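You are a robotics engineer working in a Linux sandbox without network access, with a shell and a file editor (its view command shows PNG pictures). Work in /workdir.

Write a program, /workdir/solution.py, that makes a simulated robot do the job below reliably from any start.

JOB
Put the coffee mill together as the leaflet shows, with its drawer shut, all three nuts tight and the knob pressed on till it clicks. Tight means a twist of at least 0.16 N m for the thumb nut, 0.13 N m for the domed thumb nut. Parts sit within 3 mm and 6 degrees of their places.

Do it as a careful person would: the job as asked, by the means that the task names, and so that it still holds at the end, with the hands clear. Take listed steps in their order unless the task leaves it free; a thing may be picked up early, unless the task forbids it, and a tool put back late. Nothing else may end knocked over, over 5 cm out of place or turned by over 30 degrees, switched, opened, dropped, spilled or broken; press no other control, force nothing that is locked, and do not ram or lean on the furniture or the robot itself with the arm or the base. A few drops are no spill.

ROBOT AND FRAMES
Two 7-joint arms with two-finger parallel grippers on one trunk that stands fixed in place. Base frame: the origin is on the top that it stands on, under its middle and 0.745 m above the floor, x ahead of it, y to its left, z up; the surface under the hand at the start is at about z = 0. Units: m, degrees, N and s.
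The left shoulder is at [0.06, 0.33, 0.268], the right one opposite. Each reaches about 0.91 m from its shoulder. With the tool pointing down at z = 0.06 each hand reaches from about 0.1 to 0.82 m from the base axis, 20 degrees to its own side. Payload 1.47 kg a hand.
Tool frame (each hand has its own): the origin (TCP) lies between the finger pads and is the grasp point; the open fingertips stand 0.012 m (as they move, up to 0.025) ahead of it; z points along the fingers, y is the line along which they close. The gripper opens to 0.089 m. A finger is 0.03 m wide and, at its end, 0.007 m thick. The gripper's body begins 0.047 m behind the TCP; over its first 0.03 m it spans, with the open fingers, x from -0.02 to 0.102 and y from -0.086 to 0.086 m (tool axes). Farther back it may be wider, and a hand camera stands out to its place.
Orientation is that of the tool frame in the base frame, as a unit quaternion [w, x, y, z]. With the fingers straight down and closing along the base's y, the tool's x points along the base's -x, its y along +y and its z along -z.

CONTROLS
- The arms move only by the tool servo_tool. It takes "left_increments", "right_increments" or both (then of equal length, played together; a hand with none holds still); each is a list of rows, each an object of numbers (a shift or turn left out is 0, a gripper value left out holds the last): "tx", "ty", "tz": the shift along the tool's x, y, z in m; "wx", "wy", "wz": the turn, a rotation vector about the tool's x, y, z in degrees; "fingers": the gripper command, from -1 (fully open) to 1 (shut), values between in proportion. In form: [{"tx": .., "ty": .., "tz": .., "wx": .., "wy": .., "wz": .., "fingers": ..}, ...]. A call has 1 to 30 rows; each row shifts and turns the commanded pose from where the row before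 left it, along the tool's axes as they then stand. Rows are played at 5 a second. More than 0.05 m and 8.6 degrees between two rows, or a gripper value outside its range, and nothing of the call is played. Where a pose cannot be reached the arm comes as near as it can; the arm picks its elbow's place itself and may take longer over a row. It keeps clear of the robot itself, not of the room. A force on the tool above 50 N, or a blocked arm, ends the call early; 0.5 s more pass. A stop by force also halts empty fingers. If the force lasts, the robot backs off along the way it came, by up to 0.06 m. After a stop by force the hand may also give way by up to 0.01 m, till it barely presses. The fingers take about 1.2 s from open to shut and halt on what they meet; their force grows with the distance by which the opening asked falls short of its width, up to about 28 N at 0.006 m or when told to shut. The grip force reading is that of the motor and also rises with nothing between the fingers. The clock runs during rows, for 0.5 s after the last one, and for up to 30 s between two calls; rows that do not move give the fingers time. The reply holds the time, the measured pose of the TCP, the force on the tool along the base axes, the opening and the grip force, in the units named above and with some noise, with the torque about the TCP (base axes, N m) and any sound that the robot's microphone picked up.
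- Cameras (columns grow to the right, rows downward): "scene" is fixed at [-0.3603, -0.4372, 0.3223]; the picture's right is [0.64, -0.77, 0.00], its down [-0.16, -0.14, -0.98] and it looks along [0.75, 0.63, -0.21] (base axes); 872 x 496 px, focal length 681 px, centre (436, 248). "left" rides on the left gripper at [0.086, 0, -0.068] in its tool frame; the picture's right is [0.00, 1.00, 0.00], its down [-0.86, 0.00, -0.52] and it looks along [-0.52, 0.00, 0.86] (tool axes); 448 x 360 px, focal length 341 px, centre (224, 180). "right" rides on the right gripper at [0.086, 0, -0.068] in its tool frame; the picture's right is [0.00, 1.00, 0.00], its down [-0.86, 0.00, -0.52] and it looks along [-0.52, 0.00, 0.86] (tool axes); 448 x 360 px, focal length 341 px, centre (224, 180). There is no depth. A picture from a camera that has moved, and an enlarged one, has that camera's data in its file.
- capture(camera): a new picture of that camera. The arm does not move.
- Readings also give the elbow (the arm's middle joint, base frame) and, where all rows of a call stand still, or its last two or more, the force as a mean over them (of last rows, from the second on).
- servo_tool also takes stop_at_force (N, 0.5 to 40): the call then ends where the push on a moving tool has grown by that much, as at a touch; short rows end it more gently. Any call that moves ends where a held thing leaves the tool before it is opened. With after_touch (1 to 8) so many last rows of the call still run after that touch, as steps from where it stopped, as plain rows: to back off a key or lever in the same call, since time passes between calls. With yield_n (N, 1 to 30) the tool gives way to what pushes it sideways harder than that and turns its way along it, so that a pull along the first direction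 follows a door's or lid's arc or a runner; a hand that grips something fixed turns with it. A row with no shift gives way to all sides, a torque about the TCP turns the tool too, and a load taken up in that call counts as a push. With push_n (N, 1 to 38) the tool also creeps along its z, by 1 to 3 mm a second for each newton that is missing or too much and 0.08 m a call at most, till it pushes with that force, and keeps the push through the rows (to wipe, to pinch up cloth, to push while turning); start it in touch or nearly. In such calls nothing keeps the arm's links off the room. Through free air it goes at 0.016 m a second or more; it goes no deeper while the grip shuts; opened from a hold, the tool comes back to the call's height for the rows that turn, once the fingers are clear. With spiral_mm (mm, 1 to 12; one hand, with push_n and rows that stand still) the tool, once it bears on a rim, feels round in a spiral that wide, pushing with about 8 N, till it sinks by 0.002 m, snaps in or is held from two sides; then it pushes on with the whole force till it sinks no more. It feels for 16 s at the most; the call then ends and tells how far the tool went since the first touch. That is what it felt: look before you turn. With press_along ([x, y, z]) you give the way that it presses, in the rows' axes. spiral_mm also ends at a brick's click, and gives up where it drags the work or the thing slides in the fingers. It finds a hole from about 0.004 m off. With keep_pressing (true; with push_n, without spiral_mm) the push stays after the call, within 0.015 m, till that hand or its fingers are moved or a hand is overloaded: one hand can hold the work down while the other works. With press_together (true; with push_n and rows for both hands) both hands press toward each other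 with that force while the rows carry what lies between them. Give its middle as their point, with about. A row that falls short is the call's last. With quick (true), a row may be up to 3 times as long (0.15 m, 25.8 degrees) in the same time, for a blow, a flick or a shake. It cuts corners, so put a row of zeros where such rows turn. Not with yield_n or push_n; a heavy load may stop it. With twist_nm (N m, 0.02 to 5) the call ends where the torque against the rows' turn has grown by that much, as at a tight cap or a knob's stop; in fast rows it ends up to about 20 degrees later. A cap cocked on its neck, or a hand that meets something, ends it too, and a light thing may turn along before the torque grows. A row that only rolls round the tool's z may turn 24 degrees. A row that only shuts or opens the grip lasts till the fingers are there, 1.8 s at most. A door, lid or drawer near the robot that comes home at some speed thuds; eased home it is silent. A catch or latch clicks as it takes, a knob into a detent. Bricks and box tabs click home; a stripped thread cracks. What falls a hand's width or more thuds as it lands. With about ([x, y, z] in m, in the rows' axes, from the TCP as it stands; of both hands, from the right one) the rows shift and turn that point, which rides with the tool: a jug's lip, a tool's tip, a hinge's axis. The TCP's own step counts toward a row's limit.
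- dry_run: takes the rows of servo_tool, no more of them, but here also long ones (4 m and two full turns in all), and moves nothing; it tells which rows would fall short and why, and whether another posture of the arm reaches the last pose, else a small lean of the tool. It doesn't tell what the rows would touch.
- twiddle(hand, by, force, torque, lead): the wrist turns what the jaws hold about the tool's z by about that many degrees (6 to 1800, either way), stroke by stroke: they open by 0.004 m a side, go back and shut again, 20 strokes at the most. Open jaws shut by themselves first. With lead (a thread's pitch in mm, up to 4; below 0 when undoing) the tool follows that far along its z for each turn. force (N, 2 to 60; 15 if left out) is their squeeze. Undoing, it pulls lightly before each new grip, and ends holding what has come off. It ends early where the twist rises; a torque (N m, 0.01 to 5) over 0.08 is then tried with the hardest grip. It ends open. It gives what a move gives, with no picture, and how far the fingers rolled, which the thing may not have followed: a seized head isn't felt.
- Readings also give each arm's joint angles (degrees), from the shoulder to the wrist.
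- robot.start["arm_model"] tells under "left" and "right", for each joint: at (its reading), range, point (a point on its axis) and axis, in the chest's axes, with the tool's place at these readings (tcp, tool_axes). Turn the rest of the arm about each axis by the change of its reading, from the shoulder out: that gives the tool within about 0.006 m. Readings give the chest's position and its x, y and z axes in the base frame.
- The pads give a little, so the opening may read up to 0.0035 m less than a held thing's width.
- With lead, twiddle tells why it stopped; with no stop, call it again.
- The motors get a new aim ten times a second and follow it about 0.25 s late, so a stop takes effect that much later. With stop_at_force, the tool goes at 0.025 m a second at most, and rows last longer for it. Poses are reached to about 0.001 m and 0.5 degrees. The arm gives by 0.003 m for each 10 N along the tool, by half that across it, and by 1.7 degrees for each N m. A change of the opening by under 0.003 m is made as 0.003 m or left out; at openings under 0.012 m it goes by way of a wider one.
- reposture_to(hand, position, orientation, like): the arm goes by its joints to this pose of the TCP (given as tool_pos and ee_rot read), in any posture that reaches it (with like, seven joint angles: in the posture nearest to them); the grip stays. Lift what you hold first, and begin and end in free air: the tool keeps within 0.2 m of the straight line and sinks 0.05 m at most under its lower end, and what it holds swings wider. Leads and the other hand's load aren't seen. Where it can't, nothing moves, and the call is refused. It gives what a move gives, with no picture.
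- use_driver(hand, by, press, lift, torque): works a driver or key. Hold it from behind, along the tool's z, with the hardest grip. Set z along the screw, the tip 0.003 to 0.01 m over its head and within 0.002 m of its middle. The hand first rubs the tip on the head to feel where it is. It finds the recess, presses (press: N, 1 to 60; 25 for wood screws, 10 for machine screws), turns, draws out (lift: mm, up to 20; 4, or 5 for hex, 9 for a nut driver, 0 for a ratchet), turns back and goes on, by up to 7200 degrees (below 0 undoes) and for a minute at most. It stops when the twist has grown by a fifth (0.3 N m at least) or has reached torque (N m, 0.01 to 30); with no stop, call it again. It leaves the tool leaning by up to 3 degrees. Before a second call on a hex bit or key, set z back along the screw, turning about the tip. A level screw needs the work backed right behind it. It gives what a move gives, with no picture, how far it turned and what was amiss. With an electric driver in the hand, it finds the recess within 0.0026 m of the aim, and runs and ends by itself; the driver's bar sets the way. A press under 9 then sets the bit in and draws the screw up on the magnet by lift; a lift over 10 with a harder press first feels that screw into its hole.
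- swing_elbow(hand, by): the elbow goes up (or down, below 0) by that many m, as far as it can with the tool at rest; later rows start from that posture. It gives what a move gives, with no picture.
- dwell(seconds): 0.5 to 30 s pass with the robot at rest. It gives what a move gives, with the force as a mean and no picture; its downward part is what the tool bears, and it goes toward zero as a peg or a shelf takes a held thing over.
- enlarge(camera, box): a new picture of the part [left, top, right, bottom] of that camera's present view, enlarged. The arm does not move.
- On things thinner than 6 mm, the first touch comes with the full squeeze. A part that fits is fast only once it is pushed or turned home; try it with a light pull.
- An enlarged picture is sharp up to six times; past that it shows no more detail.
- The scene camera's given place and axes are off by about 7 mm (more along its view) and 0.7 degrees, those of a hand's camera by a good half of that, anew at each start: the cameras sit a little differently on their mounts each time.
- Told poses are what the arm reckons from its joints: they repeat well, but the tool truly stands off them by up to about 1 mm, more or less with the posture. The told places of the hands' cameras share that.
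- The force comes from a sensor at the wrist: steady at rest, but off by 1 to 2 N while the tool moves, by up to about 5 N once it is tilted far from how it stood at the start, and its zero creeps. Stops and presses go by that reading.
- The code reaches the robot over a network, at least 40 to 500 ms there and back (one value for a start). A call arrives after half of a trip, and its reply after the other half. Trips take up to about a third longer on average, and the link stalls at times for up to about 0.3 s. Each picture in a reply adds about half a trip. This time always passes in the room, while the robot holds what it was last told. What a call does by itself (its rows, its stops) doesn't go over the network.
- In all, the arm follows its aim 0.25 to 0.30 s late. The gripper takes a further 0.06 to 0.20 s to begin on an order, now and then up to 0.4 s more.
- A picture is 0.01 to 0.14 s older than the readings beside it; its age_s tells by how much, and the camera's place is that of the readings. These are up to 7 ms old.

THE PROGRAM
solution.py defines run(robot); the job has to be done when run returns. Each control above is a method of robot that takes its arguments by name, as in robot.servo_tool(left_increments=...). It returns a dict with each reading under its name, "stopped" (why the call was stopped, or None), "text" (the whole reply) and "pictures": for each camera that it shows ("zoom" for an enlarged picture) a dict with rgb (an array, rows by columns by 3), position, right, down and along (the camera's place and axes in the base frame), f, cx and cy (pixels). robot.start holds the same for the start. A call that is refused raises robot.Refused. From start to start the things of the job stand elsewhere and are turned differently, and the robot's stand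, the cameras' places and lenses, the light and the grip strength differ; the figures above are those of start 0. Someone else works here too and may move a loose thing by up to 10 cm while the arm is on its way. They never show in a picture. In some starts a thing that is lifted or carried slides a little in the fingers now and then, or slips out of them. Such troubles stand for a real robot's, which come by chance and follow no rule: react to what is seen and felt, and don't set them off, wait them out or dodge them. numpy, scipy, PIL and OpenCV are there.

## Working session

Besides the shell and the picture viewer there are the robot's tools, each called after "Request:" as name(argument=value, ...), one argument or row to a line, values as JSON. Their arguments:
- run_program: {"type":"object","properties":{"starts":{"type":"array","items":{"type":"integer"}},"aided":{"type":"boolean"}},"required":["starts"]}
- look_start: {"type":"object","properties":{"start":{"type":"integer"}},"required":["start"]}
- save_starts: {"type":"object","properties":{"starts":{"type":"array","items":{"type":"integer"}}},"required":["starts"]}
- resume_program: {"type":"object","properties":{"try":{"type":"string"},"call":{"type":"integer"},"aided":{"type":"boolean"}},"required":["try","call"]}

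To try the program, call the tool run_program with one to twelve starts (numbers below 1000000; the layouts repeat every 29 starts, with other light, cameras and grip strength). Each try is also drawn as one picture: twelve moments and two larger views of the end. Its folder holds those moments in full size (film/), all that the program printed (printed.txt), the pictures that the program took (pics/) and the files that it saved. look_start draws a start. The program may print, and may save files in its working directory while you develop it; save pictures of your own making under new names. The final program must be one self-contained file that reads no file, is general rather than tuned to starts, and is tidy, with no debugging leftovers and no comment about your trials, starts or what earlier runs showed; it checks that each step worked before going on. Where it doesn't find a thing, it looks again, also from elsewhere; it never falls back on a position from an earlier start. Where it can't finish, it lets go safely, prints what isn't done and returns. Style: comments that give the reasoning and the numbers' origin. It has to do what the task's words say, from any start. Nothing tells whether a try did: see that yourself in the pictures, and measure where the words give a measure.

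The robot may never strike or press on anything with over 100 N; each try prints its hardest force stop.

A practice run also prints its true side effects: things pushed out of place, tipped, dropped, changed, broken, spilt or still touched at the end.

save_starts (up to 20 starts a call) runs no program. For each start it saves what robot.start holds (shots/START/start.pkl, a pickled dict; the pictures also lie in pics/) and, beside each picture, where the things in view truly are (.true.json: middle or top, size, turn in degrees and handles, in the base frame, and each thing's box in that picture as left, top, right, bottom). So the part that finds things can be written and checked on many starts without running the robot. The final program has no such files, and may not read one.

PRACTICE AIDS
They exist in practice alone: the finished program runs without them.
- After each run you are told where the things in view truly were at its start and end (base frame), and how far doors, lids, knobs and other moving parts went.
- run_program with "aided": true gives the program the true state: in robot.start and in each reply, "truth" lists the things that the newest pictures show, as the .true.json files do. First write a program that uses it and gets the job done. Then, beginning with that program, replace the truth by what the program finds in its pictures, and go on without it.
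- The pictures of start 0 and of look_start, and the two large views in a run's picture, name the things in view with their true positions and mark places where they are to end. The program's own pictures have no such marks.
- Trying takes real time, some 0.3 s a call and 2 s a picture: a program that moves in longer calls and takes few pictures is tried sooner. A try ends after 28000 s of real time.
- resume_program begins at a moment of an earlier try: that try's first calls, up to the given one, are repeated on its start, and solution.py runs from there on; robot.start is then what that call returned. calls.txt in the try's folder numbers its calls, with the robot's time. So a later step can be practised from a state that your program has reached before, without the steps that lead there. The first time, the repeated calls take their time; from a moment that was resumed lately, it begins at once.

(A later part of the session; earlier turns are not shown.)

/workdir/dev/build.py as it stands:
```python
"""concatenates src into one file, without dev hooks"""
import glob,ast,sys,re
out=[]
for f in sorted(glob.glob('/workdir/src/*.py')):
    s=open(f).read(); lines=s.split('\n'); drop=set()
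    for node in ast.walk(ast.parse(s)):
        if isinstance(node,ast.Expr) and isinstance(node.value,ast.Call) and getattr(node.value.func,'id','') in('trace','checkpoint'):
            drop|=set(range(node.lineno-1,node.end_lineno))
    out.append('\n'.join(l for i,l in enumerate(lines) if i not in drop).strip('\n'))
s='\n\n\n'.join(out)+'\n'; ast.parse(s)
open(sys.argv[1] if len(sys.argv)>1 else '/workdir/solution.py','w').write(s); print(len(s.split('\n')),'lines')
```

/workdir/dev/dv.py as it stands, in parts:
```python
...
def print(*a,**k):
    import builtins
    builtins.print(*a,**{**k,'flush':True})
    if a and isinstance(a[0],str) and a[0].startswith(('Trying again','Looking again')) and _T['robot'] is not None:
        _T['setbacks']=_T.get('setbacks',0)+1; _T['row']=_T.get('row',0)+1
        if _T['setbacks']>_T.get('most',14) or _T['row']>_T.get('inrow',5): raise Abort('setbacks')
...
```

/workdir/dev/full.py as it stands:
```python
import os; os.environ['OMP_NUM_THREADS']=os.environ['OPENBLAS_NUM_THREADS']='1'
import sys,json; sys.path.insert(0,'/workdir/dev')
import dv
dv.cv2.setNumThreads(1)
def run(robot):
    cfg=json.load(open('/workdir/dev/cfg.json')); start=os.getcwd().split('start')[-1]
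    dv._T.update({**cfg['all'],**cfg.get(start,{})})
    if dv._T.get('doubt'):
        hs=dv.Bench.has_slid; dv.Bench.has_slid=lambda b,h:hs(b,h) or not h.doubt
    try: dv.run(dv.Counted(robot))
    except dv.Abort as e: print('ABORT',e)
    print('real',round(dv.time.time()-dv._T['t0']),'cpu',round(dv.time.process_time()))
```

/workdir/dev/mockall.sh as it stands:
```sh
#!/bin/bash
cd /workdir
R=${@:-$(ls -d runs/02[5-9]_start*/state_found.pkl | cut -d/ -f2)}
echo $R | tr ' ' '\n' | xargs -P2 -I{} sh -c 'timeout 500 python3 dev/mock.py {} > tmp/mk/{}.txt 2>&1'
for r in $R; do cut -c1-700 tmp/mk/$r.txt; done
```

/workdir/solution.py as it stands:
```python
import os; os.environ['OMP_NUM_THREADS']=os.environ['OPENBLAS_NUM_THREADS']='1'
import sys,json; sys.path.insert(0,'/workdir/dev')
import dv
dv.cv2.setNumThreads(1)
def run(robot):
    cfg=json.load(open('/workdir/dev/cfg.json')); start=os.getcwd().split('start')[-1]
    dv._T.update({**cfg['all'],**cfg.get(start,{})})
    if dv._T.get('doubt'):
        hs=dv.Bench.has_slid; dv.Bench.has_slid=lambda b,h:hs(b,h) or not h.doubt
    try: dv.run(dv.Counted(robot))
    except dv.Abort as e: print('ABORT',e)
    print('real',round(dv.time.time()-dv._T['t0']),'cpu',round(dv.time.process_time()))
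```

```bash
cd /workdir && nproc && FH=400 timeout 560 dev/mockall.sh 033_start70 027_start8 035_start99 035_start44
```

```text
2
033_start70
   [47s] setting down [158. 583.   0.] 0.0 None | plan drawer left 0.4 tilt 14 grip [28.  0. 30.] | to seat drawer 5.8 tilt 30 | plan drawer left 5.8 tilt 30 grip [28.  0. 46.]
   [4s] to seat domed nut 2.7 tilt 0 | plan domed nut right 2.7 tilt 0 | holding 2.0 right 18.5
   [6s] setting down [219. -29.  24.] 90.0 7.5 | plan knob left 0.9 tilt 15 | to seat knob 3.2 tilt 60 | plan knob right 3.2 tilt 30
   -> done calls 546 cpu 97 {'room': (90, 'right', 'start'), 'arms': (203, 'left', 'crank')}
027_start8
   [8s] to seat drawer 2.3 tilt 15 | plan drawer left 2.3 tilt 15 grip [25.  0. 43.] | Trying again, as the left hand has no free way.
   [6s] to seat domed nut 2.1 tilt 0 | plan domed nut left 2.1 tilt 0 | holding 2.1 right 18.5
   [5s] setting down [ 207. -133.   24.] 90.0 None | plan knob right 1.9 tilt 30 | to seat knob 3.4 tilt 45 | plan knob right 3.4 tilt 45
   -> done calls 525 cpu 61 {'room': (90, 'right', 'start'), 'arms': (203, 'left', 'crank')}
035_start99
   [48s] setting down [158. 583.   0.] 0.0 None | plan drawer left 0.4 tilt 15 grip [28.  0. 30.] | to seat drawer 5.8 tilt 30 | plan drawer left 5.8 tilt 30 grip [28.  0. 46.]
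   [4s] to seat domed nut 2.7 tilt 0 | plan domed nut right 2.7 tilt 0 | holding 2.0 right 18.5
   [6s] setting down [219.   3.  24.] 90.0 7.6 | plan knob left 0.9 tilt 15 | to seat knob 3.3 tilt 60 | plan knob right 3.3 tilt 30
   -> done calls 544 cpu 101 {'room': (90, 'right', 'start'), 'arms': (203, 'left', 'crank')}
035_start44
   [13s] setting down [153. 544.   0.] 0.0 6.3 | plan drawer left 1.3 tilt 30 grip [50. -0. 33.] | to seat drawer 0.3 tilt 0 | plan drawer left 0.3 tilt 0 grip [30. -0. 31.]
   [42s] setting down [ 285. -184.   20.] 75.0 None | plan domed nut right 2.7 tilt 15 | to seat domed nut 4.4 tilt 30 | plan domed nut left 4.4 tilt 60 | holding 2.2 right 18.5
   -> done calls 549 cpu 104 {'room': (87, 'left', 'half lid'), 'arms': (203, 'left', 'domed nut')}
```

```bash
cd /workdir && WHY=1 FH=400 timeout 560 dev/mockall.sh 027_start8; ls -d runs/*/state_found.pkl | cut -d/ -f2 | tr '\n' ' '
```

```text
027_start8
NOWAY left None [106.34 138.24 158.11] 15 ((20.0, "['ARM_BASE']"), np.float64(131.1)) -> [106.21 138.22  49.06] 15 ((9.5, "['DRAWER']"), np.float64(22.1)) [  62.02  -50.27   -0.1   167.44   13.6    71.   -125.45] ['assemble', 'fit_part', 'shut_drawer', 'begin']
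    158 2 up ((20.0, "['ARM_BASE']"), np.float64(131.1)) across ((9.2, "['DRAWER']"), np.float64(22.5)) down ((9.2, "['DRAWER']"), np.float64(22.5)) True
    158 2 up ((20.0, "['ARM_BASE']"), np.float64(131.1)) across ((20.0, "['ARM_BASE']"), np.float64(52.0)) down ((9.5, "['DRAWER']"), np.float64(22.1)) True
    158 2 up ((20.0, "['ARM_BASE']"), np.float64(131.1)) across ((20.0, "['ARM_BASE']"), np.float64(87.0)) down ((9.5, "['DRAWER']"), np.float64(22.1)) True
    159 2 up ((20.0, "['ARM_BASE']"), np.float64(131.1)) across ((20.0, "['ARM_BASE']"), np.float64(131.1)) down ((9.5, "['DRAWER']"), np.float64(22.1)) True
    209 2 up ((20.0, "['ARM_BASE']"), np.float64(131.1)) across ((20.0, "['ARM_BASE']"), np.float64(181.8)) down ((9.5, "['DRAWER']"), np.float64(22.1)) True
    269 2 up ((20.0, "['ARM_BASE']"), np.float64(131.1)) across ((20.0, "['ARM_BASE']"), np.float64(242.0)) down ((9.5, "['DRAWER']"), np.float64(22.1)) True
    339 2 up ((20.0, "['ARM_BASE']"), np.float64(131.1)) across ((20.0, "['ARM_BASE']"), np.float64(312.0)) down ((9.5, "['DRAWER']"), np.float64(22.1)) True
    158 2 up ((20.0, "['ARM_BASE']"), np.float64(131.1)) across ((20.0, "['ARM_BASE']"), np.float64(130.1)) down ((9.5, "['DRAWER']"), np.float64(22.1)) True
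    158 4 up ((20.0, "['ARM_BASE']"), np.float64(131.1)) across ((7.0, "['DRAWER']"), np.float64(33.7)) down ((9.2, "['DRAWER']"), np.float64(22.5)) True
    158 4 up ((20.0, "['ARM_BASE']"), np.float64(131.1)) across ((20.0, "['ARM_BASE']"), np.float64(52.0)) down ((9.5, "['DRAWER']"), np.float64(22.1)) True
    158 4 up ((20.0, "['ARM_BASE']"), np.float64(131.1)) across ((20.0, "['ARM_BASE']"), np.float64(87.0)) down ((9.5, "['DRAWER']"), np.float64(22.1)) True
    159 4 up ((20.0, "['ARM_BASE']"), np.float64(131.1)) across ((20.0, "['ARM_BASE']"), np.float64(131.1)) down ((9.5, "['DRAWER']"), np.float64(22.1)) True
    209 4 up ((20.0, "['ARM_BASE']"), np.float64(131.1)) across ((20.0, "['ARM_BASE']"), np.float64(181.8)) down ((9.5, "['DRAWER']"), np.float64(22.1)) True
    269 4 up ((20.0, "['ARM_BASE']"), np.float64(131.1)) across ((20.0, "['ARM_BASE']"), np.float64(242.0)) down ((9.5, "['DRAWER']"), np.float64(22.1)) True
    339 4 up ((20.0, "['ARM_BASE']"), np.float64(131.1)) across ((20.0, "['ARM_BASE']"), np.float64(306.6)) down ((9.5, "['DRAWER']"), np.float64(22.1)) True
    158 4 up ((20.0, "['ARM_BASE']"), np.float64(131.1)) across ((20.0, "['ARM_BASE']"), np.float64(130.1)) down ((9.5, "['DRAWER']"), np.float64(22.1)) True
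013_start7 019_start7 025_start0 025_start1 025_start3 025_start7 026_start3 026_start4 026_start5 026_start7 027_start10 027_start11 027_start12 027_start13 027_start2 027_start6 027_start8 027_start9 028_start14 028_start15 028_start18 028_start19 028_start21 028_start23 028_start26 028_start27 030_start29 030_start31 030_start32 030_start38 031_start36 031_start45 031_start46 031_start49 032_start41 032_start43 032_start56 032_start60 033_start55 033_start58 033_start70 033_start89 035_start44 035_start64 035_start66 035_start99 
```

```bash
cd /workdir && python3 dev/build.py && python3 -c "
import time;t=time.time()
import solution;print('import ok',round(time.time()-t,1))" && grep -n "trace\|checkpoint\|truth\|fault" solution.py; rm -rf __pycache__; cp solution.py tmp/solution_v1.py; df -h /workdir | tail -1; free -m
```

```text
2706 lines
import ok 0.7
198:        points = np.random.default_rng(0).permutation(points)  # so that any part of the list is a fair sample
1117:    return -min((other.distance(apply(inv(at), points)).min() for other, at in solids), default=0.0)
1452:        self.ranking = [(min(strains.values(), default=np.inf), None, None)]  # cost, index and spread
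2317:                    cloth = max((on_map(heap.shape.inside, end) for heap in self.scene.heaps), default=-np.inf)
/dev/vda        252G  2.8G   79G   4% /
               total        used        free      shared  buff/cache   available
Mem:            3984         403        3490          13         324        3581
Swap:              0           0           0
```

Request:
run_program(
  starts=[119,120,121,126],
)

```text
start 119: the program ran to its end; ended at 2168 s after 1312 calls; force stops 0; side effects: none; picture: runs/036_start119/film.png
truly, at the start (base frame, m): mill case middle [0.34, 0.09, 0.071], turned -90.0 degrees; grounds drawer middle [0.215, 0.396, 0.03], turned 154.0 degrees; burr spindle middle [0.492, 0.205, 0.056], turned -104.0 degrees; burr ring middle [0.263, 0.268, 0.024], turned 77.0 degrees; copper hopper middle [0.425, 0.365, 0.031], turned -90.0 degrees; bridge bar middle [0.38, -0.13, 0.022], turned -90.0 degrees; half lid middle [0.451, -0.068, 0.024], turned -90.0 degrees; half lid middle [0.498, -0.235, 0.02], turned -27.0 degrees; notched wheel middle [0.308, -0.045, 0.016], turned -90.0 degrees; mill crank middle [0.525, -0.116, 0.012], turned -112.0 degrees; thumb nut middle [0.245, -0.04, 0.017], turned -90.0 degrees; thumb nut middle [0.225, -0.102, 0.017], turned -124.0 degrees; crank knob middle [0.279, -0.176, 0.024], turned 95.0 degrees; domed thumb nut middle [0.337, -0.102, 0.02], turned -33.0 degrees; crank board middle [0.35, -0.13, 0.009], turned -90.0 degrees; hopper board middle [0.35, 0.31, 0.013], turned -90.0 degrees
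truly, at the end (base frame, m): mill case middle [0.34, 0.09, 0.071], turned -90.0 degrees; grounds drawer middle [0.319, 0.091, 0.032], turned -90.0 degrees; burr spindle middle [0.348, 0.09, 0.109], turned 79.0 degrees; copper hopper middle [0.348, 0.09, 0.101], turned -142.0 degrees; bridge bar middle [0.348, 0.091, 0.126], turned -89.0 degrees; half lid middle [0.377, 0.089, 0.129], turned -90.0 degrees; half lid middle [0.318, 0.09, 0.129], turned 90.0 degrees; notched wheel middle [0.348, 0.09, 0.136], turned -38.0 degrees; mill crank middle [0.348, 0.052, 0.154], turned -91.0 degrees; thumb nut middle [0.348, 0.035, 0.137], turned -95.0 degrees; thumb nut middle [0.348, 0.145, 0.137], turned 119.0 degrees; crank knob middle [0.347, 0.01, 0.172], turned 93.0 degrees; domed thumb nut middle [0.348, 0.09, 0.165], turned -143.0 degrees; yellow t-shirt middle [0.443, -0.378, 0.032], its own corners (two of the hem, then the upper outer ends) [[0.364, -0.383, 0.001], [0.436, -0.375, 0.001], [0.492, -0.477, 0.001], [0.388, -0.302, 0.001]], the middle of its top edge [0.527, -0.401, 0.005], 20% lying open; red-checked towel middle [0.47, 0.536, 0.026], its own corners [[0.455, 0.516, 0.001], [0.572, 0.499, 0.007], [0.446, 0.493, 0.049], [0.338, 0.504, 0.009]], 16% lying open; hopper board middle [0.35, 0.31, 0.013], turned -90.0 degrees
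Trying again, as the drawer doesn't go in.
Trying again, as the bridge bar slipped out of the fingers.
The mill is put together.

start 120: the program ran to its end; ended at 2755 s after 1566 calls; force stops 0; side effects: none; picture: runs/036_start120/film.png
truly, at the start (base frame, m): mill case middle [0.338, 0.044, 0.071], turned -90.0 degrees; grounds drawer middle [0.243, 0.337, 0.03], turned 92.0 degrees; burr spindle middle [0.47, 0.132, 0.056], turned -67.0 degrees; burr ring middle [0.313, 0.21, 0.024], turned -5.0 degrees; copper hopper middle [0.452, 0.31, 0.031], turned -63.0 degrees; bridge bar middle [0.38, -0.18, 0.022], turned -90.0 degrees; half lid middle [0.451, -0.118, 0.024], turned -90.0 degrees; half lid middle [0.463, -0.258, 0.024], turned -79.0 degrees; notched wheel middle [0.319, -0.121, 0.016], turned -126.0 degrees; mill crank middle [0.326, -0.238, 0.022], turned -65.0 degrees; thumb nut middle [0.374, -0.073, 0.017], turned -48.0 degrees; thumb nut middle [0.517, -0.199, 0.007], turned -100.0 degrees; crank knob middle [0.191, -0.291, 0.013], turned -107.0 degrees; domed thumb nut middle [0.508, -0.147, 0.01], turned 43.0 degrees; mill leaflet middle [0.63, 0.16, 0.133], turned -90.0 degrees; hopper board middle [0.35, 0.26, 0.013], turned -90.0 degrees
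truly, at the end (base frame, m): mill case middle [0.338, 0.044, 0.071], turned -90.0 degrees; grounds drawer middle [0.316, 0.043, 0.032], turned -90.0 degrees; burr spindle middle [0.346, 0.044, 0.109], turned -101.0 degrees; burr ring middle [0.346, 0.043, 0.08], turned 124.0 degrees; copper hopper middle [0.346, 0.043, 0.101], turned 160.0 degrees; bridge bar middle [0.345, 0.044, 0.126], turned -91.0 degrees; half lid middle [0.376, 0.043, 0.129], turned -91.0 degrees; half lid middle [0.315, 0.044, 0.129], turned 89.0 degrees; notched wheel middle [0.346, 0.044, 0.136], turned -58.0 degrees; mill crank middle [0.345, 0.005, 0.154], turned -91.0 degrees; thumb nut middle [0.346, 0.099, 0.137], turned -94.0 degrees; thumb nut middle [0.345, -0.011, 0.137], turned 165.0 degrees; crank knob middle [0.344, -0.037, 0.172], turned -1.0 degrees; domed thumb nut middle [0.346, 0.043, 0.165], turned 80.0 degrees; yellow t-shirt middle [0.443, -0.428, 0.032], its own corners (two of the hem, then the upper outer ends) [[0.364, -0.433, 0.001], [0.436, -0.425, 0.001], [0.492, -0.527, 0.001], [0.388, -0.352, 0.001]], the middle of its top edge [0.527, -0.451, 0.005], 20% lying open; red-checked towel middle [0.47, 0.486, 0.026], its own corners [[0.455, 0.466, 0.001], [0.572, 0.449, 0.007], [0.446, 0.443, 0.049], [0.338, 0.454, 0.009]], 16% lying open
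Trying again, as the drawer slipped out of the fingers.
Trying again, as the drawer has slid too far in the fingers.
Trying again, as the domed nut has slid in the fingers.
Trying again, as the knob has slid in the fingers.
The mill is put together.

start 121: the program ran to its end; ended at 2550 s after 1578 calls; force stops 0; side effects: none; picture: runs/036_start121/film.png
truly, at the start (base frame, m): mill case middle [0.332, 0.097, 0.071], turned -91.0 degrees; burr spindle middle [0.491, 0.23, 0.056], turned 153.0 degrees; burr ring middle [0.287, 0.273, 0.024], turned 170.0 degrees; copper hopper middle [0.414, 0.357, 0.031], turned -123.0 degrees; bridge bar middle [0.38, -0.13, 0.022], turned -90.0 degrees; half lid middle [0.482, -0.026, 0.024], turned -112.0 degrees; half lid middle [0.475, -0.173, 0.024], turned 34.0 degrees; notched wheel middle [0.332, -0.075, 0.016], turned 88.0 degrees; mill crank middle [0.321, -0.158, 0.022], turned 73.0 degrees; thumb nut middle [0.263, -0.059, 0.017], turned 77.0 degrees; thumb nut middle [0.245, -0.1, 0.017], turned -90.0 degrees; crank knob middle [0.279, -0.265, 0.014], turned 178.0 degrees; domed thumb nut middle [0.201, -0.158, 0.01], turned -164.0 degrees; crank board middle [0.35, -0.13, 0.009], turned -90.0 degrees; hopper board middle [0.35, 0.31, 0.013], turned -90.0 degrees; mill leaflet middle [0.63, 0.21, 0.133], turned -90.0 degrees
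truly, at the end (base frame, m): mill case middle [0.332, 0.097, 0.071], turned -91.0 degrees; grounds drawer middle [0.31, 0.098, 0.032], turned -91.0 degrees; burr spindle middle [0.34, 0.097, 0.109], turned 80.0 degrees; burr ring middle [0.34, 0.097, 0.08], turned -79.0 degrees; copper hopper middle [0.34, 0.098, 0.101], turned -27.0 degrees; bridge bar middle [0.341, 0.097, 0.126], turned -91.0 degrees; half lid middle [0.37, 0.098, 0.129], turned -91.0 degrees; half lid middle [0.31, 0.099, 0.129], turned 89.0 degrees; notched wheel middle [0.34, 0.097, 0.136], turned 131.0 degrees; mill crank middle [0.34, 0.058, 0.154], turned -90.0 degrees; thumb nut middle [0.339, 0.042, 0.137], turned 136.0 degrees; thumb nut middle [0.34, 0.152, 0.137], turned 103.0 degrees; crank knob middle [0.341, 0.016, 0.172], turned -59.0 degrees; domed thumb nut middle [0.34, 0.096, 0.165], turned 164.0 degrees; yellow t-shirt middle [0.443, -0.378, 0.032], its own corners (two of the hem, then the upper outer ends) [[0.364, -0.383, 0.001], [0.436, -0.375, 0.001], [0.492, -0.477, 0.001], [0.388, -0.302, 0.001]], the middle of its top edge [0.527, -0.401, 0.005], 20% lying open; red-checked towel middle [0.47, 0.536, 0.026], its own corners [[0.455, 0.516, 0.001], [0.572, 0.499, 0.007], [0.446, 0.493, 0.049], [0.338, 0.504, 0.009]], 16% lying open
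Trying again, as the drawer slipped out of the fingers.
Trying again, as a hand met something on its way down.
Trying again, as a hand met something on its way down.
Trying again, as a hand met something on its way down.
Trying again, as the burr ring doesn't go on.
Trying again, as the half lid has slid in the fingers.
Trying again, as the half lid doesn't go on.
The mill is put together.

start 126: the program ran to its end; ended at 2027 s after 1325 calls; force stops 0; side effects: none; picture: runs/036_start126/film.png
truly, at the start (base frame, m): mill case middle [0.34, 0.19, 0.071], turned -90.0 degrees; grounds drawer middle [0.256, 0.442, 0.03], turned -105.0 degrees; burr spindle middle [0.489, 0.34, 0.056], turned 11.0 degrees; burr ring middle [0.267, 0.315, 0.024], turned 121.0 degrees; copper hopper middle [0.452, 0.461, 0.031], turned -62.0 degrees; bridge bar middle [0.38, -0.03, 0.022], turned -90.0 degrees; half lid middle [0.461, 0.023, 0.024], turned 60.0 degrees; half lid middle [0.539, -0.109, 0.014], turned -126.0 degrees; notched wheel middle [0.35, 0.081, 0.016], turned -165.0 degrees; mill crank middle [0.324, -0.051, 0.022], turned 109.0 degrees; thumb nut middle [0.257, 0.075, 0.017], turned -37.0 degrees; thumb nut middle [0.198, -0.042, 0.007], turned 141.0 degrees; crank knob middle [0.145, -0.102, 0.014], turned -168.0 degrees; domed thumb nut middle [0.267, -0.009, 0.02], turned -112.0 degrees; mill leaflet middle [0.629, 0.274, 0.133], turned -90.0 degrees; hopper board middle [0.35, 0.41, 0.013], turned -90.0 degrees
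truly, at the end (base frame, m): mill case middle [0.34, 0.19, 0.071], turned -90.0 degrees; grounds drawer middle [0.318, 0.189, 0.032], turned -90.0 degrees; burr spindle middle [0.348, 0.19, 0.109], turned 170.0 degrees; burr ring middle [0.348, 0.19, 0.08], turned 41.0 degrees; copper hopper middle [0.348, 0.19, 0.101], turned -14.0 degrees; bridge bar middle [0.349, 0.19, 0.126], turned -90.0 degrees; half lid middle [0.32, 0.189, 0.129], turned 90.0 degrees; half lid middle [0.377, 0.191, 0.129], turned -90.0 degrees; notched wheel middle [0.348, 0.19, 0.136], turned -89.0 degrees; mill crank middle [0.348, 0.151, 0.154], turned -90.0 degrees; thumb nut middle [0.348, 0.135, 0.138], turned -93.0 degrees; thumb nut middle [0.348, 0.245, 0.137], turned 70.0 degrees; crank knob middle [0.348, 0.11, 0.172], turned 89.0 degrees; domed thumb nut middle [0.348, 0.19, 0.165], turned 105.0 degrees; hopper board middle [0.35, 0.41, 0.013], turned -90.0 degrees; yellow t-shirt middle [0.443, -0.279, 0.032], its own corners (two of the hem, then the upper outer ends) [[0.364, -0.283, 0.001], [0.436, -0.275, 0.001], [0.492, -0.377, 0.001], [0.388, -0.202, 0.001]], the middle of its top edge [0.527, -0.301, 0.005], 20% lying open
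Trying again, as the burr ring isn't where it was.
The mill is put together.
```

```bash
cd /workdir && ls runs/036_start126 runs/036_start126/film && grep -n twiddle runs/036_start126/calls.txt | cut -c1-260; cat runs/036_start126/printed.txt | head
```

```text
runs/036_start126:
calls.txt
film
film.png
pics
printed.txt
solution.py

runs/036_start126/film:
00_0s.png
01_53s.png
02_113s.png
03_180s.png
04_295s.png
05_463s.png
06_638s.png
07_882s.png
08_1111s.png
09_1381s.png
10_1700s.png
11_2027s.png
672:672 817.3 s twiddle
677:677 882.4 s twiddle
681:681 926.4 s twiddle
764:764 1054.8 s twiddle
767:767 1107.2 s twiddle
772:772 1161.6 s twiddle
777:777 1182.0 s twiddle
795:795 1224.0 s twiddle
823:823 1266.3 s twiddle
1214:1214 1761.8 s twiddle
1216:1216 1812.5 s twiddle
1221:1221 1867.8 s twiddle
1222:1222 1892.2 s twiddle
Trying again, as the burr ring isn't where it was.
The mill is put together.
```

View /workdir/runs/036_start126/film.png

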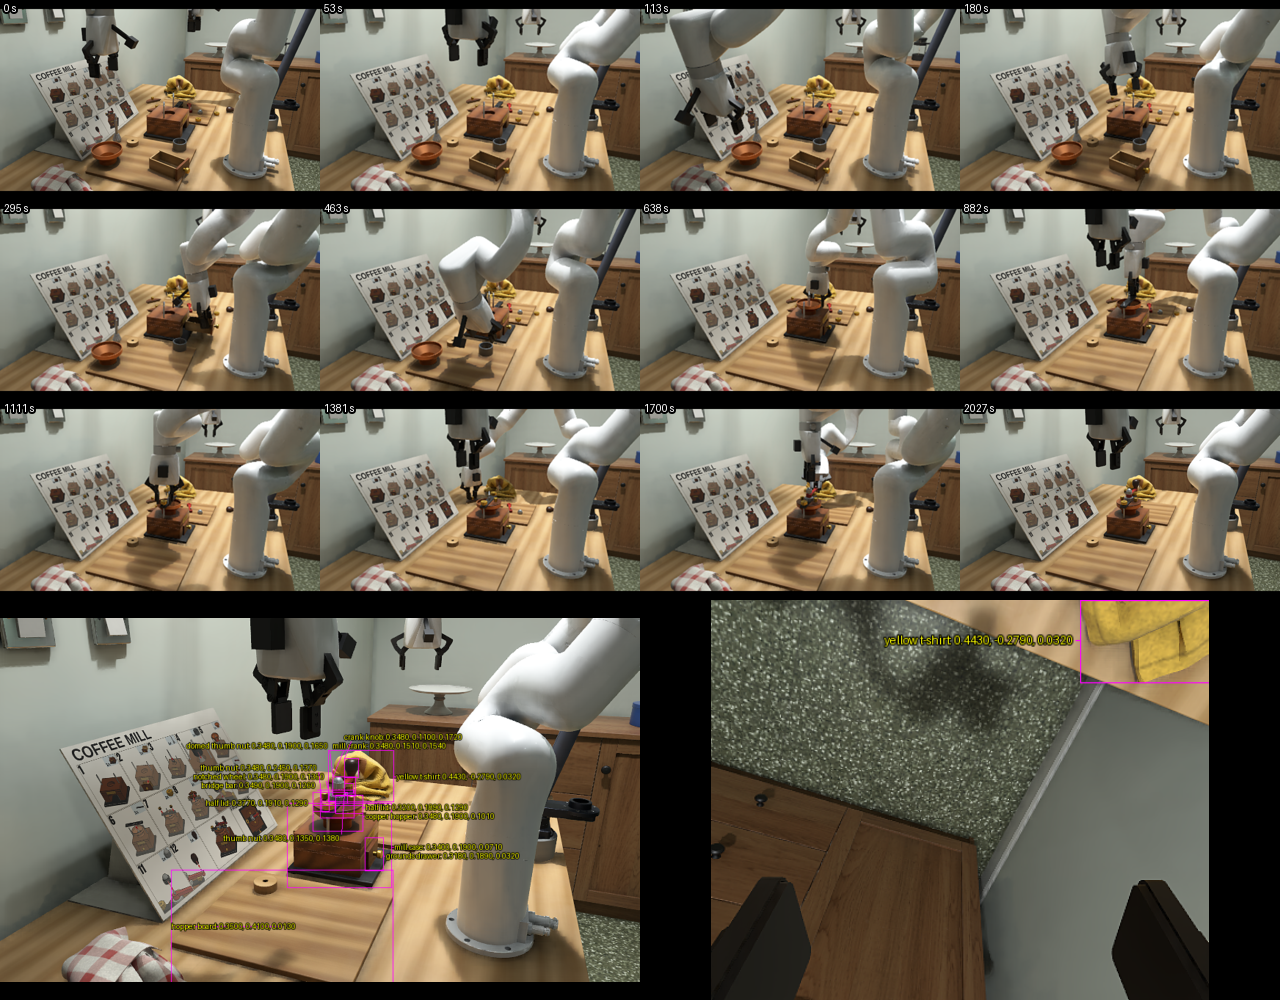

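```bash
cd /workdir && grep -h "twiddle" runs/035_start99/printed.txt | cut -c1-420; grep -h " twiddle " runs/035_start99/log.txt | sed -n 7p | cut -c1-1500; for r in runs/03[0-5]_start*; do grep -h "inspect thumb" $r/printed.txt | tail -2 | awk -v r=$r '{print r, $0}' | cut -c1-150; done
```

```text
#747 twiddle None [-0.1 -0.4 -1. ] -4 35.6 [ 0.3 -0.5  0.5] ['fingers rolled: 720.0', 'strokes: 6'] [('case', [285, 193, 71], -87.0), ('nut', [296, 138, 141], 112.0), ('nut', [371, -47, 17], -80.0), ('nut', [149, -56, 10], 110.0)] 
#752 twiddle None [ 0.5  0.3 -3.1] -4 35.6 [ 0.1 -0.5  0.6] ['fingers rolled: 720.0', 'strokes: 6'] [('case', [285, 193, 71], -87.0), ('nut', [296, 138, 139], 111.0), ('nut', [371, -47, 17], -80.0), ('nut', [149, -56, 10], 110.0)] 
#757 twiddle None [-0.1  0.1 -4.2] -121 35.6 [ 0.  -0.7  0.4] ['fingers rolled: 477.0', 'strokes: 4'] [('case', [285, 193, 71], -87.0), ('nut', [296, 138, 138], -7.0), ('nut', [371, -47, 17], -80.0), ('nut', [149, -56, 10], 110.0)] 
#836 twiddle None [ 0.4  0.3 -3.3] -56 35.6 [-0.2  0.3  0. ] ['fingers rolled: 720.0', 'strokes: 5'] [('case', [285, 193, 71], -87.0), ('nut', [296, 138, 138], -7.0), ('nut', [291, 248, 141], -53.0), ('nut', [149, -56, 10], 110.0)] 
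#841 twiddle None [-0.1  0.2 -5.8] -55 35.2 [-0.2  0.2  0.2] ['fingers rolled: 720.0', 'strokes: 6'] [('case', [285, 193, 71], -87.0), ('nut', [296, 138, 138], -7.0), ('nut', [291, 248, 139], -57.0), ('nut', [149, -56, 10], 110.0)] 
#846 twiddle None [-0.   0.6 -7.8] -57 35.2 [0.1 0.2 0.2] ['fingers rolled: 720.0', 'strokes: 6'] [('case', [285, 193, 71], -87.0), ('nut', [296, 138, 138], -7.0), ('nut', [291, 248, 137], -61.0), ('nut', [149, -56, 10], 110.0)] 
#850 twiddle the twist at the wrist rose to the torque asked for [ 0.1  0.1 -8.1] -137 35.2 [-0.3  0.2  0.6] ['fingers rolled: 63.0', 'strokes: 3'] [('case', [285, 193, 71], -87.0), ('nut', [296, 138, 138], -6.0), ('nut', [291, 248, 137], -139.0), ('nut', [149, -56, 10], 110.0)] 
#868 twiddle the twist at the wrist rose to the torque asked for [ 0.   0.4 -0.4] 6 36.3 [-0.3 -0.9  0.5] ['fingers rolled: 163.0', 'strokes: 4'] [('case', [285, 193, 71], -87.0), ('nut', [296, 138, 137], -155.0), ('nut', [291, 248, 137], -139.0), ('nut', [149, -56, 10], 110.0)] 
#896 twiddle the twist at the wrist rose to the torque asked for [ 0.   0.5 -0.7] 102 36.3 [-0.3  0.1  0.7] ['fingers rolled: 21.0', 'strokes: 2'] [('case', [285, 193, 71], -87.0), ('nut', [296, 138, 137], -155.0), ('nut', [291, 248, 137], -139.0), ('nut', [149, -56, 10], 110.0)] 
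#1367 twiddle None [ 0.2  0.2 -2.1] -179 32.3 [-0.3  0.5  0.3] ['fingers rolled: 720.0', 'strokes: 5'] [('case', [285, 193, 71], -87.0), ('nut', [296, 138, 137], -155.0), ('nut', [291, 248, 137], -139.0), ('nut', [293, 193, 168], 75.0)] 
#1369 twiddle None [ 0.8  0.9 -4. ] 179 32.3 [0.  0.5 0.4] ['fingers rolled: 720.0', 'strokes: 5'] [('case', [285, 193, 71], -87.0), ('nut', [296, 138, 137], -155.0), ('nut', [291, 248, 137], -139.0), ('nut', [293, 193, 166], 77.0)] 
#1374 twiddle None [ 1.   0.1 -5.3] 179 32.3 [-0.2  0.3  0.5] ['fingers rolled: 720.0', 'strokes: 7'] [('case', [285, 193, 71], -87.0), ('nut', [296, 138, 137], -155.0), ('nut', [291, 248, 137], -139.0), ('nut', [293, 193, 165], 43.0)] 
#1376 twiddle the twist at the wrist rose to the torque asked for [-0.2  0.1 -5.3] -162 32.3 [-0.2  0.4  0.4] ['fingers rolled: 33.0', 'strokes: 2'] [('case', [285, 193, 71], -87.0), ('nut', [296, 138, 137], -155.0), ('nut', [291, 248, 137], -139.0), ('nut', [293, 193, 165], 4.0)] 
#850 twiddle {'hand': 'left', 'by': 720.0, 'lead': 1.0, 'torque': 0.22} stopped=the twist at the wrist rose to the torque asked for | t: 1306.7 | left_tool_pos: [0.2905, 0.2477, 0.1558] | left_ee_rot: [-0.003, -0.206, 0.978, 0.001] | left_wrist_force: [-0.3, 0.2, 0.6] | left_mean force: [-0.18, 0.06, 0.41] | left_wrist_torque: [-0.06, -0.02, 0.02] | left_gripper_width: 0.0352 | left_gripper_force: 0.1 | left_joint angles: [55.2, -51.2, -35.2, 163.4, -29.4, 65.5, -111.5] | left_elbow: [-0.0302, 0.5131, 0.485] | right_tool_pos: [0.3196, -0.4498, 0.33] | right_ee_rot: [0.0, 0.574, 0.819, 0.001] | right_wrist_force: [-0.2, -0.7, 0.6] | right_mean force: [-0.16, -0.76, 0.52] | right_wrist_torque: [0.11, -0.01, 0.04] | right_gripper_width: 0.0356 | right_gripper_force: 0.1 | right_joint angles: [-24.0, -37.9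, -0.6, 133.2, -0.2, 84.7, -134.4] | right_elbow: [-0.067, -0.274, 0.5319] | chest position: [-0.0001, -0.0001, 0.2682] | chest axes: [[1.0, 0.0, 0.0], [0.0, 1.0, 0.0], [0.0, 0.0, 1.0]] | fingers rolled: 63.0 | strokes: 3 | stopped: the twist at the wrist rose to the torque asked for
runs/030_start29 #892 inspect thumb nut 0.87 [0.4 0.1 0.5] 0.1 [('case', [367, 184, 71], -86.0), ('nut', [371, 240, 137], -1.0), ('nut', [379, 130, 13
runs/030_start29 #902 inspect thumb nut 0.88 [-0.1  0.6 -0.2] 0.1 [('case', [367, 184, 71], -86.0), ('nut', [371, 240, 137], -1.0), ('nut', [379, 130,
runs/030_start32 #696 inspect thumb nut 0.89 [0.  0.  0.3] 0.1 [('case', [340, 90, 71], -90.0), ('nut', [348, 35, 137], 13.0), ('nut', [348, 145, 137]
runs/030_start32 #706 inspect thumb nut 0.9 [-0.7  1.2 -1.1] 0.1 [('case', [340, 90, 71], -90.0), ('nut', [348, 35, 137], 13.0), ('nut', [348, 145, 13
runs/030_start38 #775 inspect thumb nut 0.44 [0.1 0.4 7.9] 0.0 [('case', [340, 90, 71], -90.0), ('nut', [348, 35, 137], 134.0), ('nut', [206, -136, 9]
runs/030_start38 #782 inspect thumb nut 0.38 [0.3 0.9 8.6] 0.0 [('case', [340, 90, 71], -90.0), ('nut', [348, 35, 137], 134.0), ('nut', [206, -136, 9]
runs/031_start36 #767 inspect thumb nut [0.87, 0.87] [-0.1  0.   0.3] 0.0 [('case', [340, 90, 71], -90.0), ('nut', [348, 145, 137], 31.0), ('nut', [34
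runs/031_start36 #777 inspect thumb nut [0.85, 0.85] [-0.1  0.6 -0.4] 0.0 [('case', [340, 90, 71], -90.0), ('nut', [348, 145, 137], 31.0), ('nut', [34
runs/031_start45 #820 inspect thumb nut [0.0, 0.0] [ 0.1 -0.4  0. ] 0.0 [('case', [325, -11, 71], -88.0), ('nut', [335, -66, 137], -56.0), ('nut', [33
runs/031_start45 #826 inspect thumb nut [0.88, 0.88] [-0.  -0.2  0.2] 0.0 [('case', [325, -11, 71], -88.0), ('nut', [335, -66, 137], -56.0), ('nut', [
runs/031_start46 #762 inspect thumb nut [0.9, 0.9] [-0.3  0.3  0.4] 0.0 [('case', [284, 87, 71], -85.0), ('nut', [297, 33, 138], 44.0), ('nut', [287, 
runs/031_start46 #772 inspect thumb nut [0.86, 0.85] [-0.   0.2 -0.2] 0.0 [('case', [284, 87, 71], -85.0), ('nut', [297, 33, 138], 44.0), ('nut', [287
runs/031_start49 #765 inspect thumb nut [0.79, 0.79] [ 0.3 -0.7  1. ] 0.0 [('case', [331, 83, 71], -89.0), ('nut', [340, 29, 137], -55.0), ('nut', [33
runs/031_start49 #775 inspect thumb nut [0.79, 0.8] [ 0.  -0.8  0.6] 0.0 [('case', [331, 83, 71], -89.0), ('nut', [340, 29, 137], -55.0), ('nut', [338
runs/032_start43 #822 inspect thumb nut [0.87, 0.87] [-0.2 -0.2  0.4] 0.0 [('case', [326, 98, 71], -91.0), ('nut', [336, 153, 137], 33.0), ('nut', [33
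runs/032_start43 #850 inspect thumb nut [0.85, 0.85] [-0.  -0.2  0.1] 0.0 [('case', [326, 98, 71], -91.0), ('nut', [336, 153, 137], 33.0), ('nut', [33
runs/032_start56 #779 inspect thumb nut [0.86, 0.86] [-0.1 -0.1  0.8] 0.0 [('case', [295, 94, 71], 92.0), ('nut', [289, 39, 137], -43.0), ('nut', [285
runs/032_start56 #809 inspect thumb nut [0.82, 0.82] [-0.2 -0.1 -0.1] 0.0 [('case', [295, 94, 71], 92.0), ('nut', [289, 39, 137], -43.0), ('nut', [285
runs/033_start55 #742 inspect thumb nut [0.87, 0.87] [ 0.  -0.2  0.8] 0.1 [('case', [318, 95, 71], -90.0), ('nut', [326, 40, 138], 109.0), ('nut', [32
runs/033_start55 #767 inspect thumb nut [0.89, 0.89] [-0.   0.  -0.1] 0.1 [('case', [318, 95, 71], -90.0), ('nut', [326, 40, 138], 109.0), ('nut', [32
runs/033_start58 #841 inspect thumb nut [0.85, 0.85] [ 0.  -0.3  0.2] 0.1 [('case', [367, 184, 71], -86.0), ('nut', [371, 240, 137], -31.0), ('nut', [
runs/033_start58 #871 inspect thumb nut [0.83, 0.83] [ 0.1  0.  -0.1] 0.1 [('case', [367, 184, 71], -86.0), ('nut', [371, 240, 137], -31.0), ('nut', [
runs/033_start89 #767 inspect thumb nut [0.82, 0.82] [-0.1 -0.6  0.5] 0.1 [('case', [340, 90, 71], -90.0), ('nut', [348, 145, 137], 126.0), ('nut', [3
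runs/033_start89 #795 inspect thumb nut [0.86, 0.86] [-0.2 -0.3  0.2] 0.0 [('case', [340, 90, 71], -90.0), ('nut', [348, 145, 137], 126.0), ('nut', [3
runs/035_start44 #814 inspect thumb nut [0.9, 0.9] [-0.1  0.1  0.4] 0.0 [('case', [340, 90, 71], -90.0), ('nut', [348, 35, 138], -10.0), ('nut', [348,
runs/035_start44 #839 inspect thumb nut [0.86, 0.86] [-0.4 -0.1  0. ] 0.0 [('case', [340, 90, 71], -90.0), ('nut', [348, 35, 138], -10.0), ('nut', [34
runs/035_start64 #1148 inspect thumb nut [0.88, 0.88] [-0.1  0.2 -0.5] 0.0 [('case', [284, 89, 71], -180.0), ('nut', [229, 81, 137], -122.0), ('nut', 
runs/035_start64 #1179 inspect thumb nut [0.86, 0.86] [ 0.1 -0.  -0.1] 0.0 [('case', [284, 89, 71], -180.0), ('nut', [229, 81, 137], -122.0), ('nut', 
runs/035_start66 #789 inspect thumb nut [0.87, 0.87] [-0.1 -0.2  0.2] 0.1 [('case', [271, 133, 71], -92.0), ('nut', [281, 188, 137], 151.0), ('nut', [
runs/035_start66 #817 inspect thumb nut [0.88, 0.88] [ 0.1  0.1 -0.4] 0.1 [('case', [271, 133, 71], -92.0), ('nut', [281, 188, 137], 151.0), ('nut', [
runs/035_start99 #879 inspect thumb nut [0.82, 0.82] [ 0.  -0.3  0. ] 0.1 [('case', [285, 193, 71], -87.0), ('nut', [296, 138, 137], -155.0), ('nut', 
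runs/035_start99 #907 inspect thumb nut [0.91, 0.91] [ 0.1 -0.  -0.6] 0.1 [('case', [285, 193, 71], -87.0), ('nut', [296, 138, 137], -155.0), ('nut', 
```

```bash
cd /workdir
cp dev/full.py solution.py; echo '{"all":{"limit":7000,"inrow":7,"most":20}}' > dev/cfg.json
```

```text
(no output)
```

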